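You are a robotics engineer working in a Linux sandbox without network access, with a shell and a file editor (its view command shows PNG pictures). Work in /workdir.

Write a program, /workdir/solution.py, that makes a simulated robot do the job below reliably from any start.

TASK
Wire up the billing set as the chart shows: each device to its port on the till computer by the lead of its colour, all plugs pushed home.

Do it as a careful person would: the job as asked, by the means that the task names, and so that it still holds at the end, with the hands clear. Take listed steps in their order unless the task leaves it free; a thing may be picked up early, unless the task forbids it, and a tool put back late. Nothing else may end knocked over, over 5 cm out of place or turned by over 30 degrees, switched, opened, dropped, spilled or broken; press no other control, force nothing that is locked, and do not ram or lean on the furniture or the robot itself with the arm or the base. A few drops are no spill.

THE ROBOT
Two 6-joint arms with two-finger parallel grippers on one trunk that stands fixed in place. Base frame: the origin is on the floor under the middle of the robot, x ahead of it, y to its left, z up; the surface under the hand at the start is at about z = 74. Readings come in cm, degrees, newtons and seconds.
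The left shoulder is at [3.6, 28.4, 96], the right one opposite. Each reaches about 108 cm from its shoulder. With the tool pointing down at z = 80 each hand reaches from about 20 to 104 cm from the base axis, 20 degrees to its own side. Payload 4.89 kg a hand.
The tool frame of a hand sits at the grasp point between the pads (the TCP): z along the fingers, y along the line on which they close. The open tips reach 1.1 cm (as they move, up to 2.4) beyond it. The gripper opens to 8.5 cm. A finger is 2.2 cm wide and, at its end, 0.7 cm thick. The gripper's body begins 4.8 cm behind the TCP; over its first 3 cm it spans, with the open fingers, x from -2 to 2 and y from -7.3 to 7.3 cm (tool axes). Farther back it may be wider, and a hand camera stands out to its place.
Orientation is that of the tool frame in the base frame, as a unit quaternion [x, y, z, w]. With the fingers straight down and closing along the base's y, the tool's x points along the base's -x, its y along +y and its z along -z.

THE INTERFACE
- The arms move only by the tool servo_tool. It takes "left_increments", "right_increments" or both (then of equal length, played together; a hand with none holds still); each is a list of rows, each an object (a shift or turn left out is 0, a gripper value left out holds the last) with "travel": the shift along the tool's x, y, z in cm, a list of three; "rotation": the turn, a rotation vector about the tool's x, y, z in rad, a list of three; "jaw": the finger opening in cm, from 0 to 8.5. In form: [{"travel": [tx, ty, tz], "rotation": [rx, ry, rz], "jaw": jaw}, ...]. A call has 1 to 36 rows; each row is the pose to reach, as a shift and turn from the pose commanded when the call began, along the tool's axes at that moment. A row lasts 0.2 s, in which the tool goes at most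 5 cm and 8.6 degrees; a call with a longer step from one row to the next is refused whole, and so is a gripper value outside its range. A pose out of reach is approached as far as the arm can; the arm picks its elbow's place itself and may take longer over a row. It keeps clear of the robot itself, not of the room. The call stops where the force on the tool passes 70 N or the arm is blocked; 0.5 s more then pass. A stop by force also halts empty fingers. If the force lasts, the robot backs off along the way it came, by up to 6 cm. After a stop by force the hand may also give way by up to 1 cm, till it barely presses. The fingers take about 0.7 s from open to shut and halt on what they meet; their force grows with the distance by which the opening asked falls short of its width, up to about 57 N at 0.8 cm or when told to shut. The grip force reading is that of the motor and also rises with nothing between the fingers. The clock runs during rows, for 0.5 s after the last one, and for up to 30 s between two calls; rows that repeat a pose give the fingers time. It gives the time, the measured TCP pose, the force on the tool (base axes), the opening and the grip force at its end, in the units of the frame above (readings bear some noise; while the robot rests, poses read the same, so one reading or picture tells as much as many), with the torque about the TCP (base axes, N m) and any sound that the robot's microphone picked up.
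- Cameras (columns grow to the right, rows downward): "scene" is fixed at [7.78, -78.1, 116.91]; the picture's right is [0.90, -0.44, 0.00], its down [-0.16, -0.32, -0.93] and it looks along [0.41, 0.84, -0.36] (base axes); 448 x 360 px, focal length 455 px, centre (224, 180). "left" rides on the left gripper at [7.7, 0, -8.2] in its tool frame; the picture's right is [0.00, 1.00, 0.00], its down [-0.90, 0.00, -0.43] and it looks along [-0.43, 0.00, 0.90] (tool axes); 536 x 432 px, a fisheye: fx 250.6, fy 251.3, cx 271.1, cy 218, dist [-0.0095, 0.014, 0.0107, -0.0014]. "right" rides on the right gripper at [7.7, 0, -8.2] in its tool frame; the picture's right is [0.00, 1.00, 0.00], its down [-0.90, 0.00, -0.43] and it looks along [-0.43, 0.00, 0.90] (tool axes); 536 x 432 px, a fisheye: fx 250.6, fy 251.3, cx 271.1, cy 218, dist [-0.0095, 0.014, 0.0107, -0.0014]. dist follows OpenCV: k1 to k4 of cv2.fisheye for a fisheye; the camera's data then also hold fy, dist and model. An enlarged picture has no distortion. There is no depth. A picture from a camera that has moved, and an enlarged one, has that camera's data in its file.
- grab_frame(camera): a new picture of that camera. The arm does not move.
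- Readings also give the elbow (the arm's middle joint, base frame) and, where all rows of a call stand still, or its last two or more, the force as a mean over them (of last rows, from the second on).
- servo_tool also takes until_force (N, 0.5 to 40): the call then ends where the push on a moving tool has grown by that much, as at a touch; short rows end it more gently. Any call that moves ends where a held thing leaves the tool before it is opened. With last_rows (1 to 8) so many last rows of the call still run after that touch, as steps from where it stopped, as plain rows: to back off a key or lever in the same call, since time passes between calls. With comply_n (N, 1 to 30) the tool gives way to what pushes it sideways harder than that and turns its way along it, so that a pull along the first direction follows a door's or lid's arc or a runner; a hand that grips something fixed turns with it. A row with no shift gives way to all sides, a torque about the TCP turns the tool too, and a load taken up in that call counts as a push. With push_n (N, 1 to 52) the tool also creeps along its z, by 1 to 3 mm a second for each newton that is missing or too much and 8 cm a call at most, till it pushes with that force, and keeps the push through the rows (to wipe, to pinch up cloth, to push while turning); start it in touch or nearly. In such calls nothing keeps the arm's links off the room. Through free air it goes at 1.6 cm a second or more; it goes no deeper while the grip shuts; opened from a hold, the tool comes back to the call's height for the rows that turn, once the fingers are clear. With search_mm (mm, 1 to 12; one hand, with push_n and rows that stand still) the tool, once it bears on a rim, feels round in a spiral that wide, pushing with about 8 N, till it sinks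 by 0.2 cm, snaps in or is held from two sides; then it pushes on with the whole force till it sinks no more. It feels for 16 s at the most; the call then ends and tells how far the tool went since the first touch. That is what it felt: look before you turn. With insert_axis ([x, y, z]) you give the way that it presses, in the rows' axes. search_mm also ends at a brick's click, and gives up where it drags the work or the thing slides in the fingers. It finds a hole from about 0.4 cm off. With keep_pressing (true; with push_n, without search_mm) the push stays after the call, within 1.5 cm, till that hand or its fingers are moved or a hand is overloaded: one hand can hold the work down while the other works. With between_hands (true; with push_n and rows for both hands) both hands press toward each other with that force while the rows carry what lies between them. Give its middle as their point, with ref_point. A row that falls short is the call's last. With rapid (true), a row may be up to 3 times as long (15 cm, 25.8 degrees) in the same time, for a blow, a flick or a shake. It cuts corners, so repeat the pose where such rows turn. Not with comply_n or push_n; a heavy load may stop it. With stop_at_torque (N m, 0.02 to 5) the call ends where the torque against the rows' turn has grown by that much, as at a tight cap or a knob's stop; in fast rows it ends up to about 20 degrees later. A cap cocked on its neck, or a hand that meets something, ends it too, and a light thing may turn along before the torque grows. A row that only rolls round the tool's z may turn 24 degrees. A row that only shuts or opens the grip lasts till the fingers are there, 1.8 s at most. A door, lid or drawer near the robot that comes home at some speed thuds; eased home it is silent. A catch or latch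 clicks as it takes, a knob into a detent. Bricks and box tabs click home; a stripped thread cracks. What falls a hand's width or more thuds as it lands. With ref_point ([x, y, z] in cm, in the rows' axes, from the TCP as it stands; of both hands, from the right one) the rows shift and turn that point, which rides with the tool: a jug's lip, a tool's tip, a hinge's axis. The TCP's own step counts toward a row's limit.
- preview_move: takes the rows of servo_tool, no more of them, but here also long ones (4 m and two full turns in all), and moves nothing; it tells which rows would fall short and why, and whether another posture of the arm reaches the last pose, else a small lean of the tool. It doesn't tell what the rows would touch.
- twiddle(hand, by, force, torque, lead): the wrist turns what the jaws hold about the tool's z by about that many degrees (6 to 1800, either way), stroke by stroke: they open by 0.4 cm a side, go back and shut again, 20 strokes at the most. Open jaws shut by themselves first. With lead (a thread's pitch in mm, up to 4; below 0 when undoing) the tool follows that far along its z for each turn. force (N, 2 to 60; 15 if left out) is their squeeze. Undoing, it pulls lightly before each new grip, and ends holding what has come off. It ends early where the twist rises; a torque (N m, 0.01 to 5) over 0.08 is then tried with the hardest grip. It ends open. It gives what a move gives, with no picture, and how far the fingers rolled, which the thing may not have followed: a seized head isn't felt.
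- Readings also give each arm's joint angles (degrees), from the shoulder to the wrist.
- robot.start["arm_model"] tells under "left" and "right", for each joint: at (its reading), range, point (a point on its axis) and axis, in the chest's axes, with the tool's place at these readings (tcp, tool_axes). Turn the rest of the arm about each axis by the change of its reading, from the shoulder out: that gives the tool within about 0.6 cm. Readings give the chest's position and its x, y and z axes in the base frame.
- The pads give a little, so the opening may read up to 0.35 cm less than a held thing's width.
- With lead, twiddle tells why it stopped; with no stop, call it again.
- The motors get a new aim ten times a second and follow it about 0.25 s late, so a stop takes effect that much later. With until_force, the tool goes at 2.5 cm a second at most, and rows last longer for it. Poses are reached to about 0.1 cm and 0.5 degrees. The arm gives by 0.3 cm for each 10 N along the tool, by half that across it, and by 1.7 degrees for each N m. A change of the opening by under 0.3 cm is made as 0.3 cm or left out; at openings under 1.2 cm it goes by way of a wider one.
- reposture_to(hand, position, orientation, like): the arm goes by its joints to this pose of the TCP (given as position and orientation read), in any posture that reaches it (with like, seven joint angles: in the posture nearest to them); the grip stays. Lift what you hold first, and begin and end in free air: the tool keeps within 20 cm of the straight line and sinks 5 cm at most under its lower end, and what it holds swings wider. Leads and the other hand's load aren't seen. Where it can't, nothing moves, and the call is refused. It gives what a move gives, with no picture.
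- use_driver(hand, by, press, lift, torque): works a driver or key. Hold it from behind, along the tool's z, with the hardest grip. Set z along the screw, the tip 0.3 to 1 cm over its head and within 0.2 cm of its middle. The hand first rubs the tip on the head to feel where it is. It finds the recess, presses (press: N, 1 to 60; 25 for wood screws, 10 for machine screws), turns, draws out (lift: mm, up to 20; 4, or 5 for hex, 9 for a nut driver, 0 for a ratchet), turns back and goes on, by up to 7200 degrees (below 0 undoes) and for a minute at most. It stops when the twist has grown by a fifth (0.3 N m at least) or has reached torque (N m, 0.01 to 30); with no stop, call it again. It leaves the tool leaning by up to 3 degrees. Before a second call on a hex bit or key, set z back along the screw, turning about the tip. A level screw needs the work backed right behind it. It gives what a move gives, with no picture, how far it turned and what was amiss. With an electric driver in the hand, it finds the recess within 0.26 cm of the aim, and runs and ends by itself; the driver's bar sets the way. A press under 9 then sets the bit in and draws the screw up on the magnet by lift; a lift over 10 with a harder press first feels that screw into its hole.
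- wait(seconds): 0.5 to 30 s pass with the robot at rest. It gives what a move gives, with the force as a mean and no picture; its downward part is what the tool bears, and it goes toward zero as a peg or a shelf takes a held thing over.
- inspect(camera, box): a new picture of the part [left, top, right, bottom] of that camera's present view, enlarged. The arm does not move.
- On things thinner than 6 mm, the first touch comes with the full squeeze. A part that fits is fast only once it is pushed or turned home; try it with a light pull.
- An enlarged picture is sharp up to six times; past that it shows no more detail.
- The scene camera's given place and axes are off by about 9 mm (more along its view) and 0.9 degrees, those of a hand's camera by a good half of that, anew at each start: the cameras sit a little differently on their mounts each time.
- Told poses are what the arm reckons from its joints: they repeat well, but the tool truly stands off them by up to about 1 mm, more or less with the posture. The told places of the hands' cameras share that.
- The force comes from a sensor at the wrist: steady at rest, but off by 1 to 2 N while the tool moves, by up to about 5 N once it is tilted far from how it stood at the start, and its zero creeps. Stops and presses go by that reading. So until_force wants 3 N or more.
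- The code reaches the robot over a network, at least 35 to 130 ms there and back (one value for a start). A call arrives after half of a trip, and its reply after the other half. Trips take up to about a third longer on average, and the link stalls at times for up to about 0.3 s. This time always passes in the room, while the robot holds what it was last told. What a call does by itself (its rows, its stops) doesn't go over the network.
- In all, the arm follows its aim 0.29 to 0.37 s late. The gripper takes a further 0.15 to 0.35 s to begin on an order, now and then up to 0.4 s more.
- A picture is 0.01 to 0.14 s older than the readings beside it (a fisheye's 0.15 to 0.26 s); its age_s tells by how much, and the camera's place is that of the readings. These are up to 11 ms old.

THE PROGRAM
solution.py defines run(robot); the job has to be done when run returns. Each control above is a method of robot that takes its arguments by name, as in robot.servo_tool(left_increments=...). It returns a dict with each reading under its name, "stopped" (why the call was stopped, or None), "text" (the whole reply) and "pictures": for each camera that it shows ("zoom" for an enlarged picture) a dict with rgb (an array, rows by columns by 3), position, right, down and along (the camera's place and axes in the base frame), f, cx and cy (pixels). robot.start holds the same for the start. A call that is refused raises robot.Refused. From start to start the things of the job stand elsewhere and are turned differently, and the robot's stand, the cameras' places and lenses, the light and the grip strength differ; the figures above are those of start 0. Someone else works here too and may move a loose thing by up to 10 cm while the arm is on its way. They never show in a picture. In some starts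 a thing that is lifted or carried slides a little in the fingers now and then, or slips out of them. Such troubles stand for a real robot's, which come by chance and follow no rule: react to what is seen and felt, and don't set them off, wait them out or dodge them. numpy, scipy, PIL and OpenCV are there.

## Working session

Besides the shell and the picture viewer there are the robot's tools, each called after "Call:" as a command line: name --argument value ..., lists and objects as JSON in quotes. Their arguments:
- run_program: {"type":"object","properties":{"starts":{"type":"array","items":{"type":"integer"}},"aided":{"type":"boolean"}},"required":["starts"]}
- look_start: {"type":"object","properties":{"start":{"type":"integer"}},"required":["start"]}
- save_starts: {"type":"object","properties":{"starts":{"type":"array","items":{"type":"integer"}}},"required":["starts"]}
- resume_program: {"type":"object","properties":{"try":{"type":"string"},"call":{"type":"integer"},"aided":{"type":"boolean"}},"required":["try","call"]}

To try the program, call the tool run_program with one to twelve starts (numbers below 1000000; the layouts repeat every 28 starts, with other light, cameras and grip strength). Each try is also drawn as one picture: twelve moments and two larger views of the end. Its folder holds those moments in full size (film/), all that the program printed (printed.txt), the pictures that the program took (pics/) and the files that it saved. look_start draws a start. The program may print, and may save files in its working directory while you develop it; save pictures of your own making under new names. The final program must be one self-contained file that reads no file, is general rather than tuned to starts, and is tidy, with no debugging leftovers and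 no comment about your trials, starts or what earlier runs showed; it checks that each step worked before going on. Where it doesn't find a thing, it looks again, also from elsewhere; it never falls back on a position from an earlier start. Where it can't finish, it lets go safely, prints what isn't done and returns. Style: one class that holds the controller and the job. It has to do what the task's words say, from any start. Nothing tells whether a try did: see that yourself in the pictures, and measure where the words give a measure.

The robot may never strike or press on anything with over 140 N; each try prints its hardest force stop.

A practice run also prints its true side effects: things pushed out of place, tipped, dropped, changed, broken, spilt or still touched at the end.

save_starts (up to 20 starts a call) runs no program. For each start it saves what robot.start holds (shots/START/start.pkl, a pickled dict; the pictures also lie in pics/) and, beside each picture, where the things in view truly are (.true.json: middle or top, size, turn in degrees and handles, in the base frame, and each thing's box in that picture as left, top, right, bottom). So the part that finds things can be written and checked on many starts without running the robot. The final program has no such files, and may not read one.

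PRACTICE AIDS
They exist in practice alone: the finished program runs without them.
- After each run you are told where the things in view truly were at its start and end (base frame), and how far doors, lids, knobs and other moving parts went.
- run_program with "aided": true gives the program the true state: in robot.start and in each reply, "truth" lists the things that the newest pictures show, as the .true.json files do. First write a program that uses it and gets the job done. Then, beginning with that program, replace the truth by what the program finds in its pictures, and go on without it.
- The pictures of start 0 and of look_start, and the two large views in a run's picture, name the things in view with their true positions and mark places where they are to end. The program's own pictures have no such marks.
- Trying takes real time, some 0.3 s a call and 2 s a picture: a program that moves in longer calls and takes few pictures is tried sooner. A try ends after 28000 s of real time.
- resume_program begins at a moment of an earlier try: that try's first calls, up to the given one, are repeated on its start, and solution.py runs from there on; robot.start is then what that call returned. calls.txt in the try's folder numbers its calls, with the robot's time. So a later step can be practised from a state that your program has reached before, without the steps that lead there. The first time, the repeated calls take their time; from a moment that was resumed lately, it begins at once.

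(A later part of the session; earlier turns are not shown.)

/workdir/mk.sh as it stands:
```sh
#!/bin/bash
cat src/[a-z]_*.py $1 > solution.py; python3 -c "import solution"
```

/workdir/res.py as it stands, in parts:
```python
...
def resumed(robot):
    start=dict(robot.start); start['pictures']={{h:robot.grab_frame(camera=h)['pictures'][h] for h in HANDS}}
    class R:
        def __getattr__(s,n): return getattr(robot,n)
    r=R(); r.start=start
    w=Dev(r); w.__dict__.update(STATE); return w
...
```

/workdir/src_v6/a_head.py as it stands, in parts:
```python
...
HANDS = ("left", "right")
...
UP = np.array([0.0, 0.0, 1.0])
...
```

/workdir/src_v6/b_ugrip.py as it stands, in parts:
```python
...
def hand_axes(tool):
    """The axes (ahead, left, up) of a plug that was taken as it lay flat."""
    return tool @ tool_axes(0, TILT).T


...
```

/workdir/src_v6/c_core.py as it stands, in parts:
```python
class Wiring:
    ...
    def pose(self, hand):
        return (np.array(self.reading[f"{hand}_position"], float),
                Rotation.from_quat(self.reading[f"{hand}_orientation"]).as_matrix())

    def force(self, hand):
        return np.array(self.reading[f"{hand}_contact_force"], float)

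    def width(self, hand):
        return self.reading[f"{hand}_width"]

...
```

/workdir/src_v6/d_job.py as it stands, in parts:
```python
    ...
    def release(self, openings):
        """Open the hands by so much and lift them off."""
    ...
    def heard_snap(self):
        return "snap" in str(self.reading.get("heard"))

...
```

```bash
cd /workdir && cat > b1.py <<'EOF'
def run(robot):
    w = resumed(robot)
    hand = max(HANDS, key=lambda h: w.pose(h)[0][0] - 10 * (w.pose(h)[0][2] > 82))
    p0, axes = w.pose(hand); ahead = hand_axes(axes)[:, 0] * (1, 1, 0); ahead /= np.linalg.norm(ahead)
    left = np.cross(UP, ahead); tip = (ahead * 2.3 - UP * 2.2) @ axes
    def show(t):
        print(t, (w.pose(hand)[0] - p0) @ np.c_[ahead, left, UP], w.force(hand), w.reading.get('heard'), w.reading['stopped'], w.reading[hand + '_wrist_torque'], w.width(hand))
    show('start')
    for name, axis in (('pitch', left), ('yaw', UP)):
        rows = [{"rotation": (np.radians(a) * axis @ axes).tolist()} for a in [0, 0, 0, 0, 0, 0, 2, 4, 6, 6, 4, 2, 0, -2, -4, -6, -6, -4, -2, 0, 0]]
        w.reading = w.robot.servo_tool(**{hand + '_increments': rows}, push_n=40, insert_axis=(ahead @ axes).tolist(), ref_point=tip.tolist())
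        show(name)
        if w.heard_snap(): break
    w.aim[hand] = w.pose(hand)
    w.release({hand: 3})
EOF
python3 res.py 027_start101 456 b1.py
```

```text
(no output)
```

Call:
resume_program --try "027_start101" --call 456 --aided true

```text
start 101: the program ran to its end; ended at 740 s after 7 calls; force stops 1, the hardest at 70 N; side effects: none; picture: runs/028_start101/film.png
truly, at the start (base frame, cm): blue lead middle [52.6, 11.7, 74.3]; blue plug middle [52.5, 33.8, 74.5], turned 0.0 degrees; blue plug middle [52.7, -10.4, 74.5], turned -180.0 degrees; red lead middle [32.3, 7.8, 74.3]; red plug middle [34.4, 29.8, 74.6], turned -10.0 degrees; red plug middle [31.6, -14.3, 74.5], turned 177.0 degrees; green lead middle [46.6, 2.7, 74.3]; green plug middle [49.1, 24.6, 74.6], turned -7.0 degrees; green plug middle [44.2, -19.2, 74.6], turned 176.0 degrees; yellow lead middle [33.4, 15.9, 74.3]; yellow plug middle [32.6, 38.2, 74.7], turned 1.0 degrees; yellow plug middle [33.9, -6.4, 74.7], turned -179.0 degrees; white lead middle [43.9, 11.2, 74.4]; white plug middle [41.5, 33.2, 74.6], turned 6.0 degrees; white plug middle [46.3, -10.7, 74.7], turned -175.0 degrees; slotted upright middle [58.5, 50.8, 86.2], turned -90.0 degrees
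truly, at the end (base frame, cm): blue lead middle [48.7, 22.0, 75.1]; blue plug middle [54.7, 38.3, 76.2], turned -90.0 degrees; blue plug middle [54.3, 14.1, 76.1], turned -90.0 degrees; red lead middle [44.9, 23.3, 74.9]; red plug middle [58.1, 25.8, 76.2], turned -92.0 degrees; red plug middle [54.3, 18.1, 76.1], turned -90.0 degrees; green lead middle [45.0, 0.7, 75.0]; green plug middle [54.1, 6.1, 76.1], turned -91.0 degrees; green plug middle [58.1, -4.9, 76.2], turned -89.0 degrees; yellow lead middle [33.6, 15.9, 74.3]; yellow plug middle [32.6, 38.2, 74.7], turned 6.0 degrees; yellow plug middle [33.9, -6.4, 74.7], turned -179.0 degrees; white lead middle [46.9, -4.5, 74.9]; white plug middle [54.4, 10.1, 76.1], turned -90.0 degrees; white plug middle [54.7, -21.3, 76.2], turned -92.0 degrees; till computer middle [62.0, 10.2, 76.7], turned -90.0 degrees
start [0. 0. 0.] [-3.7  1.8  4.6] None stopped in row 2 (left hand): it sank and bears again, or is held from two sides; the commanded pose is now the measured one [0.1, -0.07, -0.02] 1.98
pitch [ 0.24 -0.03 -0.04] [-4.7  2.   6.3] None stopped in row 11 (left hand): the force on the tool passed its limit at 70 N (the readings are from after the stop); the commanded pose is now the measured one [-0.02, -0.06, 0.07] 1.98
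yaw [ 0.23 -0.03 -0.02] [-39.3   5.   13.2] None None [-0.04, -0.08, 0.04] 1.98
```

Call:
resume_program --try "027_start101" --call 552 --aided true

```text
start 101: the program ran to its end; ended at 890 s after 7 calls; force stops 0; side effects: none; picture: runs/029_start101/film.png
truly, at the start (base frame, cm): blue lead middle [52.6, 11.7, 74.3]; blue plug middle [52.5, 33.8, 74.5], turned 0.0 degrees; blue plug middle [52.7, -10.4, 74.5], turned -180.0 degrees; red lead middle [32.3, 7.8, 74.3]; red plug middle [34.4, 29.8, 74.6], turned -10.0 degrees; red plug middle [31.6, -14.3, 74.5], turned 177.0 degrees; green lead middle [46.6, 2.7, 74.3]; green plug middle [49.1, 24.6, 74.6], turned -7.0 degrees; green plug middle [44.2, -19.2, 74.6], turned 176.0 degrees; yellow lead middle [33.4, 15.9, 74.3]; yellow plug middle [32.6, 38.2, 74.7], turned 1.0 degrees; yellow plug middle [33.9, -6.4, 74.7], turned -179.0 degrees; white lead middle [43.9, 11.2, 74.4]; white plug middle [41.5, 33.2, 74.6], turned 6.0 degrees; white plug middle [46.3, -10.7, 74.7], turned -175.0 degrees; slotted upright middle [58.5, 50.8, 86.2], turned -90.0 degrees
truly, at the end (base frame, cm): blue lead middle [48.6, 22.2, 75.0]; blue plug middle [54.7, 38.3, 76.2], turned -90.0 degrees; blue plug middle [54.1, 14.8, 76.2], turned -89.0 degrees; red lead middle [44.8, 23.8, 74.9]; red plug middle [58.1, 25.9, 76.2], turned -92.0 degrees; red plug middle [54.0, 18.8, 76.1], turned -89.0 degrees; green lead middle [45.1, 1.8, 75.0]; green plug middle [54.0, 7.0, 76.2], turned -94.0 degrees; green plug middle [58.1, -4.9, 76.2], turned -89.0 degrees; yellow lead middle [44.0, -5.8, 74.9]; yellow plug middle [54.4, 2.9, 76.1], turned -91.0 degrees; yellow plug middle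 [56.3, -13.4, 76.2], turned -90.0 degrees; white lead middle [46.9, -4.5, 74.9]; white plug middle [54.1, 10.8, 76.1], turned -89.0 degrees; white plug middle [54.7, -21.3, 76.2], turned -92.0 degrees; price display middle [64.2, -4.9, 83.0], turned -90.0 degrees
start [0. 0. 0.] [-8.8  1.8 -5.2] None None [0.02, 0.34, 0.02] 1.6
pitch [ 0.3  -0.05 -0.1 ] [-36.7   3.2  -1.1] None None [-0.06, 0.71, 0.41] 1.6
yaw [ 1.05 -0.08 -0.07] [-36.6   1.7  -2.1] snap None [0.07, 0.67, 0.69] 1.63
```

Call:
resume_program --try "027_start92" --call 152 --aided true

```text
start 92: the program ran to its end; ended at 244 s after 7 calls; force stops 0; side effects: none; picture: runs/030_start92/film.png
truly, at the start (base frame, cm): blue lead middle [47.9, -1.9, 74.3]; blue plug middle [45.7, 20.0, 74.5], turned 6.0 degrees; blue plug middle [51.3, -23.7, 74.6], turned -172.0 degrees; red lead middle [33.4, -10.8, 74.3]; red plug middle [30.6, 11.1, 74.5], turned 8.0 degrees; red plug middle [36.4, -32.7, 74.5], turned -172.0 degrees; green lead middle [50.1, -13.2, 74.3]; green plug middle [53.4, 8.6, 74.6], turned -8.0 degrees; green plug middle [47.9, -35.2, 74.6], turned 177.0 degrees; yellow lead middle [48.1, -2.7, 74.4]; yellow plug middle [52.7, 18.8, 74.7], turned -3.0 degrees; yellow plug middle [44.7, -24.4, 74.7], turned -177.0 degrees; white lead middle [39.4, -10.9, 74.3]; white plug middle [37.9, 11.2, 74.6], turned 4.0 degrees; white plug middle [40.7, -32.9, 74.6], turned -176.0 degrees; slotted upright middle [58.5, 35.8, 86.2], turned -90.0 degrees
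truly, at the end (base frame, cm): blue lead middle [44.1, 12.3, 74.6]; blue plug middle [54.8, 23.3, 76.2], turned -90.0 degrees; blue plug middle [54.1, -0.4, 75.7], turned -96.0 degrees; red lead middle [33.4, -10.8, 74.3]; red plug middle [30.6, 11.1, 74.5], turned 8.0 degrees; red plug middle [36.4, -32.7, 74.5], turned -172.0 degrees; green lead middle [49.5, -13.1, 74.3]; green plug middle [53.4, 8.6, 74.6], turned -12.0 degrees; green plug middle [47.9, -35.2, 74.6], turned 177.0 degrees; yellow lead middle [44.1, -21.1, 75.1]; yellow plug middle [54.8, -12.7, 76.1], turned -91.0 degrees; yellow plug middle [56.3, -28.4, 76.2], turned -90.0 degrees; white lead middle [39.2, -10.9, 74.3]; white plug middle [37.7, 11.2, 74.6], turned 3.0 degrees; white plug middle [40.7, -32.9, 74.6], turned -175.0 degrees; till computer middle [62.3, -4.7, 76.7], turned -91.0 degrees
start [0. 0. 0.] [-1.5  0.8  2.2] None stopped in row 2 (right hand): it sank and bears again, or is held from two sides; the commanded pose is now the measured one [-0.1, -0.07, 0.1] 1.68
pitch [0.11 0.02 0.02] [-37.   -4.7  11.1] None None [-0.13, 0.26, -0.17] 1.68
yaw [ 0.16  0.04 -0.04] [-39.3  -4.4   8.5] None None [0.08, 0.66, -0.44] 1.73
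```

```bash
cd /workdir && wc -l src/*.py && cat src/a_head.py
```

```text
  276 src/a_head.py
  147 src/b_table.py
  167 src/b_ugrip.py
   99 src/b_vhold.py
  233 src/c_core.py
  726 src/d_job.py
   61 src/z_dev.py
 1709 total
"""Wire up the billing set: each device to its port on the till, by the lead of its colour.

Lengths are in cm and angles in degrees, in the base frame unless a name says otherwise.
A "place" is (x, y, yaw) on the table. A plug's yaw points along its tip, a socket's into it.
"""
import collections
import itertools

import cv2
import numpy as np
from scipy.optimize import least_squares
from scipy.sparse import coo_matrix
from scipy.sparse.csgraph import dijkstra
from scipy.spatial.transform import Rotation

HANDS = ("left", "right")
SIDE = {"left": 1, "right": -1}
OTHER = {"left": "right", "right": "left"}
UP = np.array([0.0, 0.0, 1.0])

# The billing set. Every socket sits under a label in the colour of its lead.
TABLE_Z, SOCKET_Z, LABEL_Z = 74.0, 76.2, 77.7
LABEL_SIZE = (3.35, 0.97)
PORTS = {"red": 8.0, "blue": 4.0, "white": 0.0, "green": -4.0, "yellow": -8.0}
COLOURS = tuple(PORTS)
ENDS = ("device", "till")
DEVICE = {"red": "reader", "blue": "printer", "white": "power supply", "green": "display",
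          "yellow": "card terminal"}
DEVICE_HAND = {"red": "left", "blue": "left", "white": "right", "green": "right", "yellow": "right"}
LABEL_CHROMA = {"red": (0.55, -0.05), "blue": (-0.2, 0.35), "white": (0.0, 0.0),
                "green": (-0.4, -0.35), "yellow": (0.15, -1.1)}
RIM = {"red": (1.4, 0.63), "blue": (1.4, 0.63), "white": (0.72, 0.72), "green": (1.6, 0.63),
       "yellow": (1.37, 0.965)}
# Housings as blocks of (setback from the face, depth, width, height).
BLOCKS = {"till": [(0, 12.6, 20.8, 5.4)], "blue": [(0, 12.5, 10.5, 10.7)],
          "red": [(0, 9.5, 7, 5.4), (2.5, 6, 7, 13.5)],
          "green": [(0, 9.5, 7, 5.4), (2.5, 5, 12, 18)],
          "yellow": [(0, 11.5, 6.8, 5.9)], "white": [(0, 12, 5.2, 4.8)]}

# The gripper fits before the reader's socket only if the printer's is this far from it.
PRINTER_SPACING = 12.8

# Plugs as (width, thickness, length of the metal tip).
PLUG = {"red": (1.7, 1.1, 0.9), "blue": (1.7, 1.1, 0.9), "white": (1.3, 1.3, 0.9),
        "green": (2.0, 1.2, 0.9), "yellow": (1.6, 1.4, 1.3)}
BODY, CABLE = 2.8, 0.4
LEAD_SPAN, TAUT = 44.0, 42.4
# How far from a hand the far plug lies once the near one has been raised to a height.
HAUL_REACH = {5: 43.7, 12: 41.5, 17: 39.2, 21: 36.5, 24: 35.2, 27: 33.5, 30: 31.0}
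LYING_Z = TABLE_Z + 0.6
CELL = 0.1

# What hinders a grasp or snarls a lead is rated; at this rating the lead is moved first.
TOO_AWKWARD = 20.0

# The gripper.
CAMERA_IN_TOOL = np.array([7.7, 0.0, -8.2])
FINGERTIP = 2.43
TILT, UPRIGHT = 9.0, 2.0
GAPE = 1.1
LOW_Z, CARRYING_Z = 80.3, 85.0
HANDS_APART = 24.0
ARM_BASE = {hand: np.array([6.0, SIDE[hand] * 42.0]) for hand in HANDS}


def heading(yaw):
    """The level unit vector that points at this yaw."""
    return np.array([np.cos(np.radians(yaw)), np.sin(np.radians(yaw)), 0.0])


def wrap(angle):
    return (angle + 180) % 360 - 180


def level_axes(yaw):
    """Columns ahead, left and up of something that stands level at this yaw."""
    return np.stack([heading(yaw), heading(yaw + 90), UP], axis=1)


def tool_axes(yaw, tilt):
    """Fingers down and leaning towards yaw by tilt, with the camera behind them."""
    lean = Rotation.from_euler("y", -tilt, degrees=True).as_matrix()
    return level_axes(yaw) @ lean @ np.diag([-1.0, 1.0, -1.0])


def located(place, z, local):
    """Points given as (ahead, left, up) of a place at height z."""
    return np.array([place[0], place[1], z]) + np.asarray(local, float) @ level_axes(place[2]).T


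def beside(place, offset):
    """The place that lies this far to the left of another."""
    return np.array([*located(place, 0, [0, offset, 0])[:2], place[2]])


def viewpoint(target, distance, yaw, tilt, off_axis=24):
    """The tool's pose that shows a point from this distance, clear of the fingers."""
    axes = tool_axes(yaw, tilt)
    eye = target - distance * tool_axes(yaw, tilt + off_axis)[:, 2]
    return eye - axes @ CAMERA_IN_TOOL, axes


def remounted(view, mount):
    """The view with its camera shifted by mount[:3] and turned by mount[3:], in tool axes."""
    tool = view["tool"][1]
    turn = Rotation.from_rotvec(tool @ mount[3:]).as_matrix()
    return {**view, "eye": view["told"][0] + tool @ mount[:3], "axes": view["told"][1] @ turn.T}


def project(view, points):
    local = (points - view["eye"]) @ view["axes"].T
    return view["centre"] + view["f"] * local[..., :2] / np.maximum(local[..., 2:], 1e-3)


def sample(image, pixels):
    """The image's values at a grid of pixel positions; NaN outside of it."""
    grid = pixels.reshape(-1, pixels.shape[-2], 2).astype(np.float32)
    values = cv2.remap(image, grid, None, cv2.INTER_LINEAR, borderValue=(np.nan,) * 4)
    return values.reshape(pixels.shape[:-1] + image.shape[2:])


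def tint(rgb, colour):
    """How strongly each pixel shows this colour."""
    red, green, blue = np.moveaxis(rgb, -1, 0)
    if colour == "white":
        return rgb.min(axis=-1)
    return {"red": red - (green + blue) / 2, "blue": blue - (red + green) / 2,
            "green": green - (red + blue) / 2, "yellow": (red + green) / 2 - blue}[colour]


def chroma(rgb):
    """Colour without brightness: the logarithms of red and blue over green."""
    level = np.log(rgb + 8)
    return level[..., [0, 2]] - level[..., [1]]


def label_maps(view, place, reach):
    """Try a label at each point of a grid round a place.

    Gives the points, how much brighter a label there is than its surround, and its chroma.
    """
    step = 0.1
    ahead, left = np.meshgrid(np.arange(-reach[0], reach[0], 0.2),
                              np.arange(-reach[1], reach[1], step), indexing="ij")
    points = located(place, LABEL_Z, np.stack([ahead, left, 0 * left], axis=-1))

    def band(*heights):
        return np.mean([sample(view["rgb"], project(view, points + UP * z)) for z in heights], 0)

    def patch(image, width, offset=0.0):
        count = int(width / step) | 1
        mean = cv2.filter2D(image, -1, np.full((1, count), 1 / count))
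        return np.roll(mean, round(offset / step), axis=1)

    upper, lower = band(0.15, 0.33), band(-0.15, -0.33)
    middle = (upper + lower) / 2
    inside = np.array([patch(middle, 1, offset) for offset in (-1.1, 0, 1.1)]
                      + [patch(upper, 3), patch(lower, 3)])
    around = np.array([patch(band(0.8), 3), patch(band(-0.8, -0.95), 3),
                       patch(middle, 0.3, 2), patch(middle, 0.3, -2)])
    contrast = np.log((inside.max(-1).min(0) + 15) / (around.max(-1).max(0) + 15))
    contrast[:, :22] = contrast[:, -22:] = np.nan
    return points, contrast, chroma(inside.mean(0))


def find_labels(view, place, reach, row, shades, turns=(0, -8, 8, -18, 18)):
    """The best score and place of a row {colour: offset} of labels near a place."""
    best = (-np.inf, place)
    for turn in turns:
        yaw = place[2] + turn
        points, contrast, shade = label_maps(view, (*place[:2], yaw), np.add(reach, (0, 2.2)))
        total = 0
        for colour, offset in row.items():
            miss = np.linalg.norm(shade - shades[colour], axis=-1)
            score = np.tanh(2 * contrast) * np.exp(-(miss / (0.2 + 0.4 * np.hypot(*shades[colour]))) ** 2)
            score = np.fmax(score, 0)
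            give = np.ones((2 * round(abs(offset) / 3) + 1, 2 * round(abs(offset)) + 1), np.uint8)
            score = 0.8 * cv2.dilate(score, give) + 0.2 * score
            total = total + np.roll(score, -round(offset / 0.1), axis=1)
        index = np.unravel_index(total.argmax(), total.shape)
        if total[index] > best[0]:
            best = (total[index], np.array([*points[index][:2], yaw]))
    return best


def find_edges(view, image, segments, span):
    """Look for the outline of a bright thing across the given segments (n, 2, 3).

    The segments run anticlockwise as the camera sees them. Gives for each a pixel on the
    outermost strong edge, the outward normal there, and the edge's steepness.
    """
    ends = project(view, segments)
    along = ends[:, 1] - ends[:, 0]
    normal = along[:, ::-1] * (-1, 1) / np.linalg.norm(along, axis=1, keepdims=True)
    line = ends[:, :1] + np.linspace(0, 1, 16)[:, None] * along[:, None]
    offsets = np.linspace(span, -span, 61)
    profile = sample(image, line[:, :, None] + offsets[:, None] * normal[:, None, None]).mean(1)
    slope = np.nan_to_num(np.gradient(profile, axis=1)) / (span / 30)
    found = np.zeros(len(slope))
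    for k, rise in enumerate(slope):
        first = peak = np.argmax(rise >= 0.6 * rise.max())
        while peak + 1 < len(rise) and rise[peak + 1] >= 0.6 * rise.max():
            peak += 1
        found[k] = np.average(offsets[first:peak + 1],
                              weights=np.maximum(rise[first:peak + 1] - 0.6 * rise.max(), 1e-6))
    return ends.mean(1) + found[:, None] * normal, normal, slope.max(1)


def edge_misses(view, segments, edges):
    """How far, in pixels, each segment lies from the edge that was found for it."""
    return ((project(view, segments.mean(1)) - edges[0]) * edges[1]).sum(1)


def label_outline(place):
    """Eight segments on a label's edge."""
    w, h = np.divide(LABEL_SIZE, 2)
    stops = np.linspace(0.2 - w, w - 0.2, 4)
    half = [((0, a, h), (0, b, h)) for a, b in zip(stops, stops[1:])]
    half = np.array(half + [((0, w, h - 0.15), (0, w, 0.15 - h))])
    return located(place, LABEL_Z, np.concatenate([half, -half]))


def label_edges(view, place, colour, slack):
    """The edges of a label that is expected within slack of a place."""
    span = slack * view["f"] / np.linalg.norm(located(place, LABEL_Z, [0, 0, 0]) - view["eye"])
    return find_edges(view, tint(view["rgb"], colour), label_outline(place), span)


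def fit_labels(view, place, row):
    """Refine the place of a row of labels by their edges; gives it and the misfit in cm."""
    scale = np.linalg.norm(located(place, LABEL_Z, [0, 0, 0]) - view["eye"]) / view["f"]

    def misses(trial):
        return np.concatenate([edge_misses(view, label_outline(beside(trial, row[colour])), found)
                               for colour, found in edges.items()]) * scale

    for slack in (0.35, 0.22):
        edges = {colour: label_edges(view, beside(place, offset), colour, slack)
                 for colour, offset in row.items()}
        fit = least_squares(misses, place, loss="soft_l1", f_scale=0.03)
        place = fit.x
    return place, np.median(abs(fit.fun))


def label_shade(view, place):
    """The mean chroma of the middle of the label at a place."""
    left, up = np.meshgrid(np.linspace(-0.9, 0.9, 31), (-0.33, -0.15, 0.15, 0.33))
    points = located(place, LABEL_Z, np.stack([0 * left, left, up], axis=-1))
    return chroma(sample(view["rgb"], project(view, points)).mean((0, 1)))


def fit_mount(views, places):
    """Fit a camera's mount and the till's place to views of the till's labels.

    Each view may also be a little off by itself. Gives the mount, the place and the misfit in cm.
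    """
    sightings = [{} for _ in views]
    for (view, place, edges), colour in itertools.product(zip(views, places, sightings), COLOURS):
        score, label = find_labels(view, beside(place, PORTS[colour]), (2.5, 1.5), {colour: 0},
                                   LABEL_CHROMA, turns=(0,))
        if score > 0.15:
            edges[colour] = label_edges(view, fit_labels(view, label, {colour: 0})[0], colour, 0.25)

    def misses(trial):
        errors, own = [], trial[9:].reshape(-1, 6)
        for view, edges, extra in zip(views, sightings, own):
            view = remounted(view, trial[:6] + extra)
            scale = np.linalg.norm(located(trial[6:9], LABEL_Z, [0, 0, 0]) - view["eye"]) / view["f"]
            errors += [edge_misses(view, label_outline(beside(trial[6:9], PORTS[colour])), found) * scale
                       for colour, found in edges.items()]
        return np.concatenate(errors + [trial[:6] * np.repeat((0.01, 1.0), 3),
                                        (own * np.repeat((0.4, 12), 3)).ravel()])

    start = np.r_[np.zeros(6), np.mean(places, axis=0), np.zeros(6 * len(views))]
    fit = least_squares(misses, start, loss="soft_l1", f_scale=0.03, x_scale="jac")
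    return fit.x[:6], fit.x[6:9], np.median(abs(fit.fun)) + abs(fit.x[9:]).max() / 10
```

```bash
cd /workdir && cat src/c_core.py
```

```text
class Wiring:
    """Drives the two hands and their cameras, and does the job with them."""

    def __init__(self, robot):
        self.robot = robot
        self.reading = robot.start
        self.aim = {hand: self.pose(hand) for hand in HANDS}
        self.lens = {hand: (robot.start["pictures"][hand], self.pose(hand)) for hand in HANDS}
        self.mount = {hand: np.zeros(6) for hand in HANDS}
        self.shades = {hand: dict(LABEL_CHROMA) for hand in HANDS}
        self.counter = np.zeros(3)
        self.places = {}
        self.grid, self.masks, self.others = None, {}, {}
        self.plugs, self.courses, self.covers = {}, {}, {}
        self.grips = {}
        self.misreadings = {hand: [np.zeros(4)] for hand in HANDS}
        self.filled = {}
        self.missed = []
        self.setbacks, self.rolls = collections.Counter(), collections.Counter()

    # ----- moving -----

    def pose(self, hand):
        return (np.array(self.reading[f"{hand}_position"], float),
                Rotation.from_quat(self.reading[f"{hand}_orientation"]).as_matrix())

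    def force(self, hand):
        return np.array(self.reading[f"{hand}_contact_force"], float)

    def width(self, hand):
        return self.reading[f"{hand}_width"]

    def offset(self, hand, pose):
        """The shift and turn from the commanded pose to another, in tool axes."""
        position, axes = self.aim[hand]
        return (pose[0] - position) @ axes, Rotation.from_matrix(axes.T @ pose[1]).as_rotvec()

    def move(self, goals, jaws=None, step=4.0, hold=1, touching=False, **options):
        """Take the hands straight to their poses, together; tells whether they got there."""
        offsets = {hand: self.offset(hand, pose) for hand, pose in goals.items()}
        count = max(max(np.linalg.norm(shift) / step, np.degrees(np.linalg.norm(turn)) / 7.5)
                    for shift, turn in offsets.values())
        count = int(np.clip(np.ceil(count), 1, 36 - hold))
        parts = [k / count for k in range(1, count + 1)] + [1] * hold
        for hand, (shift, turn) in offsets.items():
            jaw = {"jaw": jaws[hand]} if jaws and hand in jaws else {}
            options[f"{hand}_increments"] = [
                {"travel": (shift * part).tolist(), "rotation": (turn * part).tolist(), **jaw}
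                for part in parts]
        self.reading = self.robot.servo_tool(**options)
        stopped = self.reading["stopped"] or ""
        arrived = not stopped
        for hand, goal in goals.items():
            self.aim[hand] = goal
            shift, turn = self.offset(hand, self.pose(hand))
            astray = np.linalg.norm(shift) > 0.4 or np.linalg.norm(turn) > 0.04
            if stopped or (astray and not touching):
                self.aim[hand], arrived = self.pose(hand), False
            elif not touching:
                self.aim[hand] = (goal[0] + goal[1] @ shift / 3,
                                  goal[1] @ Rotation.from_rotvec(turn / 3).as_matrix())
        for hand in list(self.grips):
            if self.width(hand) < 0.9 or f"({hand} hand): the held thing left" in stopped:
                del self.grips[hand]
        return arrived

    def convey(self, goals, **options):
        """Move while plugs may be held; if a hand loses its plug, the move is taken up again."""
        held = len(self.grips)
        arrived = self.move(goals, **{"step": 2.5, "hold": 0, **options})
        return self.convey(goals, **options) if len(self.grips) < held else arrived

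    def reaches(self, hand, *poses):
        """Whether the hand could go through these poses from where it is."""
        rows = [{"travel": shift.tolist(), "rotation": turn.tolist()}
                for shift, turn in (self.offset(hand, pose) for pose in poses)]
        reply = self.robot.preview_move(**{f"{hand}_increments": rows})
        return "every row is in reach" in reply["text"]

    def parked(self, hand):
        return np.array([38.0, self.counter[1] + SIDE[hand] * 34, 102.0]), tool_axes(0, 0)

    def make_way(self, hand, *places):
        """Park a hand, farther out and up if the other one is to work at places on its side."""
        position, axes = self.parked(hand)
        excess = max([SIDE[hand] * (place[1] - position[1]) + 30 for place in places] + [0])
        if excess:
            self.convey({hand: (position + 8 * UP, axes)}, step=4)
        self.convey({hand: (position + (0, SIDE[hand] * excess, 8 * bool(excess)), axes)}, step=4)

    def at_height(self, hand, z):
        position, axes = self.aim[hand]
        return np.r_[position[:2], z], axes

    # ----- finding the till and the devices -----

    def look(self, hand, target, angle):
        """An enlarged picture that reaches this angle to each side of a point."""
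        lens, (then_position, then_axes) = self.lens[hand]
        position, axes = self.pose(hand)
        seen = then_position + then_axes @ ((target - position) @ axes) - lens["position"]
        right, down, along = np.array([lens["right"], lens["down"], lens["along"]]) @ seen
        across = max(np.hypot(right, down), 1e-6)
        pixel = np.array([right, down]) / across * np.arctan2(across, along) * lens["f"]
        size = np.array(lens["rgb"].shape[1::-1])
        half = min(int(lens["f"] * np.radians(angle)), size.min() // 2)
        pixel = np.clip(pixel + (lens["cx"], lens["cy"]), half, size - half).astype(int)
        box = [*(pixel - half).tolist(), *(pixel + half).tolist()]
        zoom = self.robot.inspect(camera=hand, box=box)["pictures"]["zoom"]
        view = {"rgb": zoom["rgb"].astype(np.float32), "f": zoom["f"], "tool": (position, axes),
                "centre": np.array([zoom["cx"], zoom["cy"]]),
                "told": (np.array(zoom["position"]),
                         np.array([zoom["right"], zoom["down"], zoom["along"]]))}
        return remounted(view, self.mount[hand])

    def find_counter(self):
        """Find the till's row of labels roughly, from one place after another."""
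        for x, y in ((40, 0), (36, 16), (36, -16), (50, 0), (32, 0)):
            self.move({hand: (np.array([x, y + SIDE[hand] * 14, 99.0]), tool_axes(0, 28))
                       for hand in HANDS}, hold=2)
            views = [self.look(hand, np.array([x + 17, y + SIDE[hand] * 9, LABEL_Z]), 35)
                     for hand in HANDS]
            score, place = max((find_labels(view, (x + 17, y, 0), (12, 26), PORTS, LABEL_CHROMA)
                                for view in views), key=lambda found: found[0])
            if score > 2:
                self.places["till"], self.counter = place, place * (1, 1, 0)
                return
        raise RuntimeError("the till was not found")

    def calibrate(self, hand):
        """Work out how this hand's camera sits on its mount, from four views of the till."""
        side = SIDE[hand]
        for distance in (23, 25, 21):
            self.mount[hand] = np.zeros(6)
            target = located(self.places["till"], LABEL_Z, [0, 0, 0])
            views, places = [], []
            for yaw, tilt in ((0, 12), (side * 28, 25), (0, 40), (-side * 38, 25)):
                self.move({hand: viewpoint(target, distance, yaw, tilt),
                           OTHER[hand]: self.parked(OTHER[hand])}, hold=2)
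                view = self.look(hand, target, 29)
                score, place = find_labels(view, self.places["till"], (4, 14), PORTS, LABEL_CHROMA)
                if score > 1.5:
                    views.append(view)
                    places.append(place)
            if len(views) >= 3:
                mount, place, misfit = fit_mount(views, places)
                self.note("mount", hand, mount, place, misfit)
                if misfit < 0.08:
                    self.mount[hand], self.places["till"], self.counter = mount, place, place * (1, 1, 0)
                    views = [remounted(view, mount) for view in views]
                    self.shades[hand] = {
                        colour: np.nanmedian([label_shade(view, beside(place, offset)) for view in views], 0)
                        for colour, offset in PORTS.items()}
                    return
            self.find_counter()
        raise RuntimeError(f"the {hand} camera could not be calibrated")

    def seek(self, hand, view, name):
        """Note where the till, or the device of a colour, stands; tells whether the view shows it."""
        if name == "till":
            row, around, reach = PORTS, self.counter, (12, 20)
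        else:
            row, around, reach = {name: 0}, beside(self.counter, SIDE[DEVICE_HAND[name]] * 26), (12, 15)
        score, place = find_labels(view, around, reach, row, self.shades[hand], (0, -8, 8, -18, 18, -32, 32))
        place, misfit = fit_labels(view, place, row)
        found = score > 0.4 * len(row) and misfit < (0.16 if name == "till" else 0.08)
        if not found or name not in self.places or abs(place - self.places[name]) @ (1, 1, .2) > 0.9: self.note("seek", name, found, score, place, misfit, self.places.get(name))  # dev
        if found and (name != "till" or (abs(place - self.places[name]) > (0.8, 0.6, 3)).any()):
            self.places[name] = place
        return found

    def find_set(self):
        """Find the till and the devices anew, looking from elsewhere for those that don't show."""
        missing = ["till", *COLOURS]
        for offset, tilt in ((22, 22), (16, 14), (28, 14), (34, 28)):
            targets = {hand: located(self.counter, LABEL_Z, [0, SIDE[hand] * offset, 0]) for hand in HANDS}
            self.move({hand: viewpoint(target, 27, 0, tilt) for hand, target in targets.items()},
                      dict.fromkeys(HANDS, 8.5), hold=2)
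            if "till" in missing:
                if self.seek("left", self.look("left", located(self.counter, LABEL_Z, [0, 0, 0]), 23), "till"):
                    missing.remove("till")
            for hand, target in targets.items():
                wanted = [name for name in missing if DEVICE_HAND.get(name) == hand]
                view = self.look(hand, target, 30) if wanted else None
                missing = [name for name in missing if not (name in wanted and self.seek(hand, view, name))]
            if not missing:
                return

    def find_again(self, hand, colour, end):
        """Look for a socket that isn't where it was, with the plug still in hand."""
        name = "till" if end == "till" else colour
        self.convey({hand: self.at_height(hand, 88)}, until_force=10)
        for yaw in (0, 20, -20):
            target = located(self.socket(colour, end), LABEL_Z, [0, 0, 0])
            self.move({hand: viewpoint(target, 29, yaw, 22, 20)}, step=2.5, hold=2)
            if self.seek(hand, self.look(hand, target, 30), name):
                return True
        return False

    def socket(self, colour, end):
        return beside(self.places["till"], PORTS[colour]) if end == "till" else self.places[colour]

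    def seat_of(self, colour, end, gap=0.0):
        """The place of a plug that sticks in its socket, this far from home."""
        socket = self.socket(colour, end)
        return socket - (BODY / 2 + gap) * heading(socket[2])

    def set_socket(self, colour, end, place):
        if end == "till":
            self.places["till"] = beside(place, -PORTS[colour])
        else:
            self.places[colour] = place

    def open_ends(self, colour):
        return [end for end in ENDS if (colour, end) not in self.filled]

    def blocks(self):
        """The housings, the plugs in them, and the edge of the next work place on the left."""
        return ([(place, block) for name, place in self.places.items() for block in BLOCKS[name]]
                + [(self.seat_of(*key), plug_block(key[0], 1.6)) for key in self.filled]
                + [(beside(self.counter, 45.5), (-35, 50, 18, 14))])

    def printer_excess(self):
        """How far the printer would have to move aside to leave room before the reader."""
        if "blue" not in self.places or "red" not in self.places or ("red", "device") in self.filled:
            return 0.0
        across = (self.places["blue"] - self.places["red"])[:2] @ heading(self.places["red"][2] + 90)[:2]
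        return PRINTER_SPACING - across if across > 0 else 0.0

    def note(self, *words):  # dev
        pass  # dev
```

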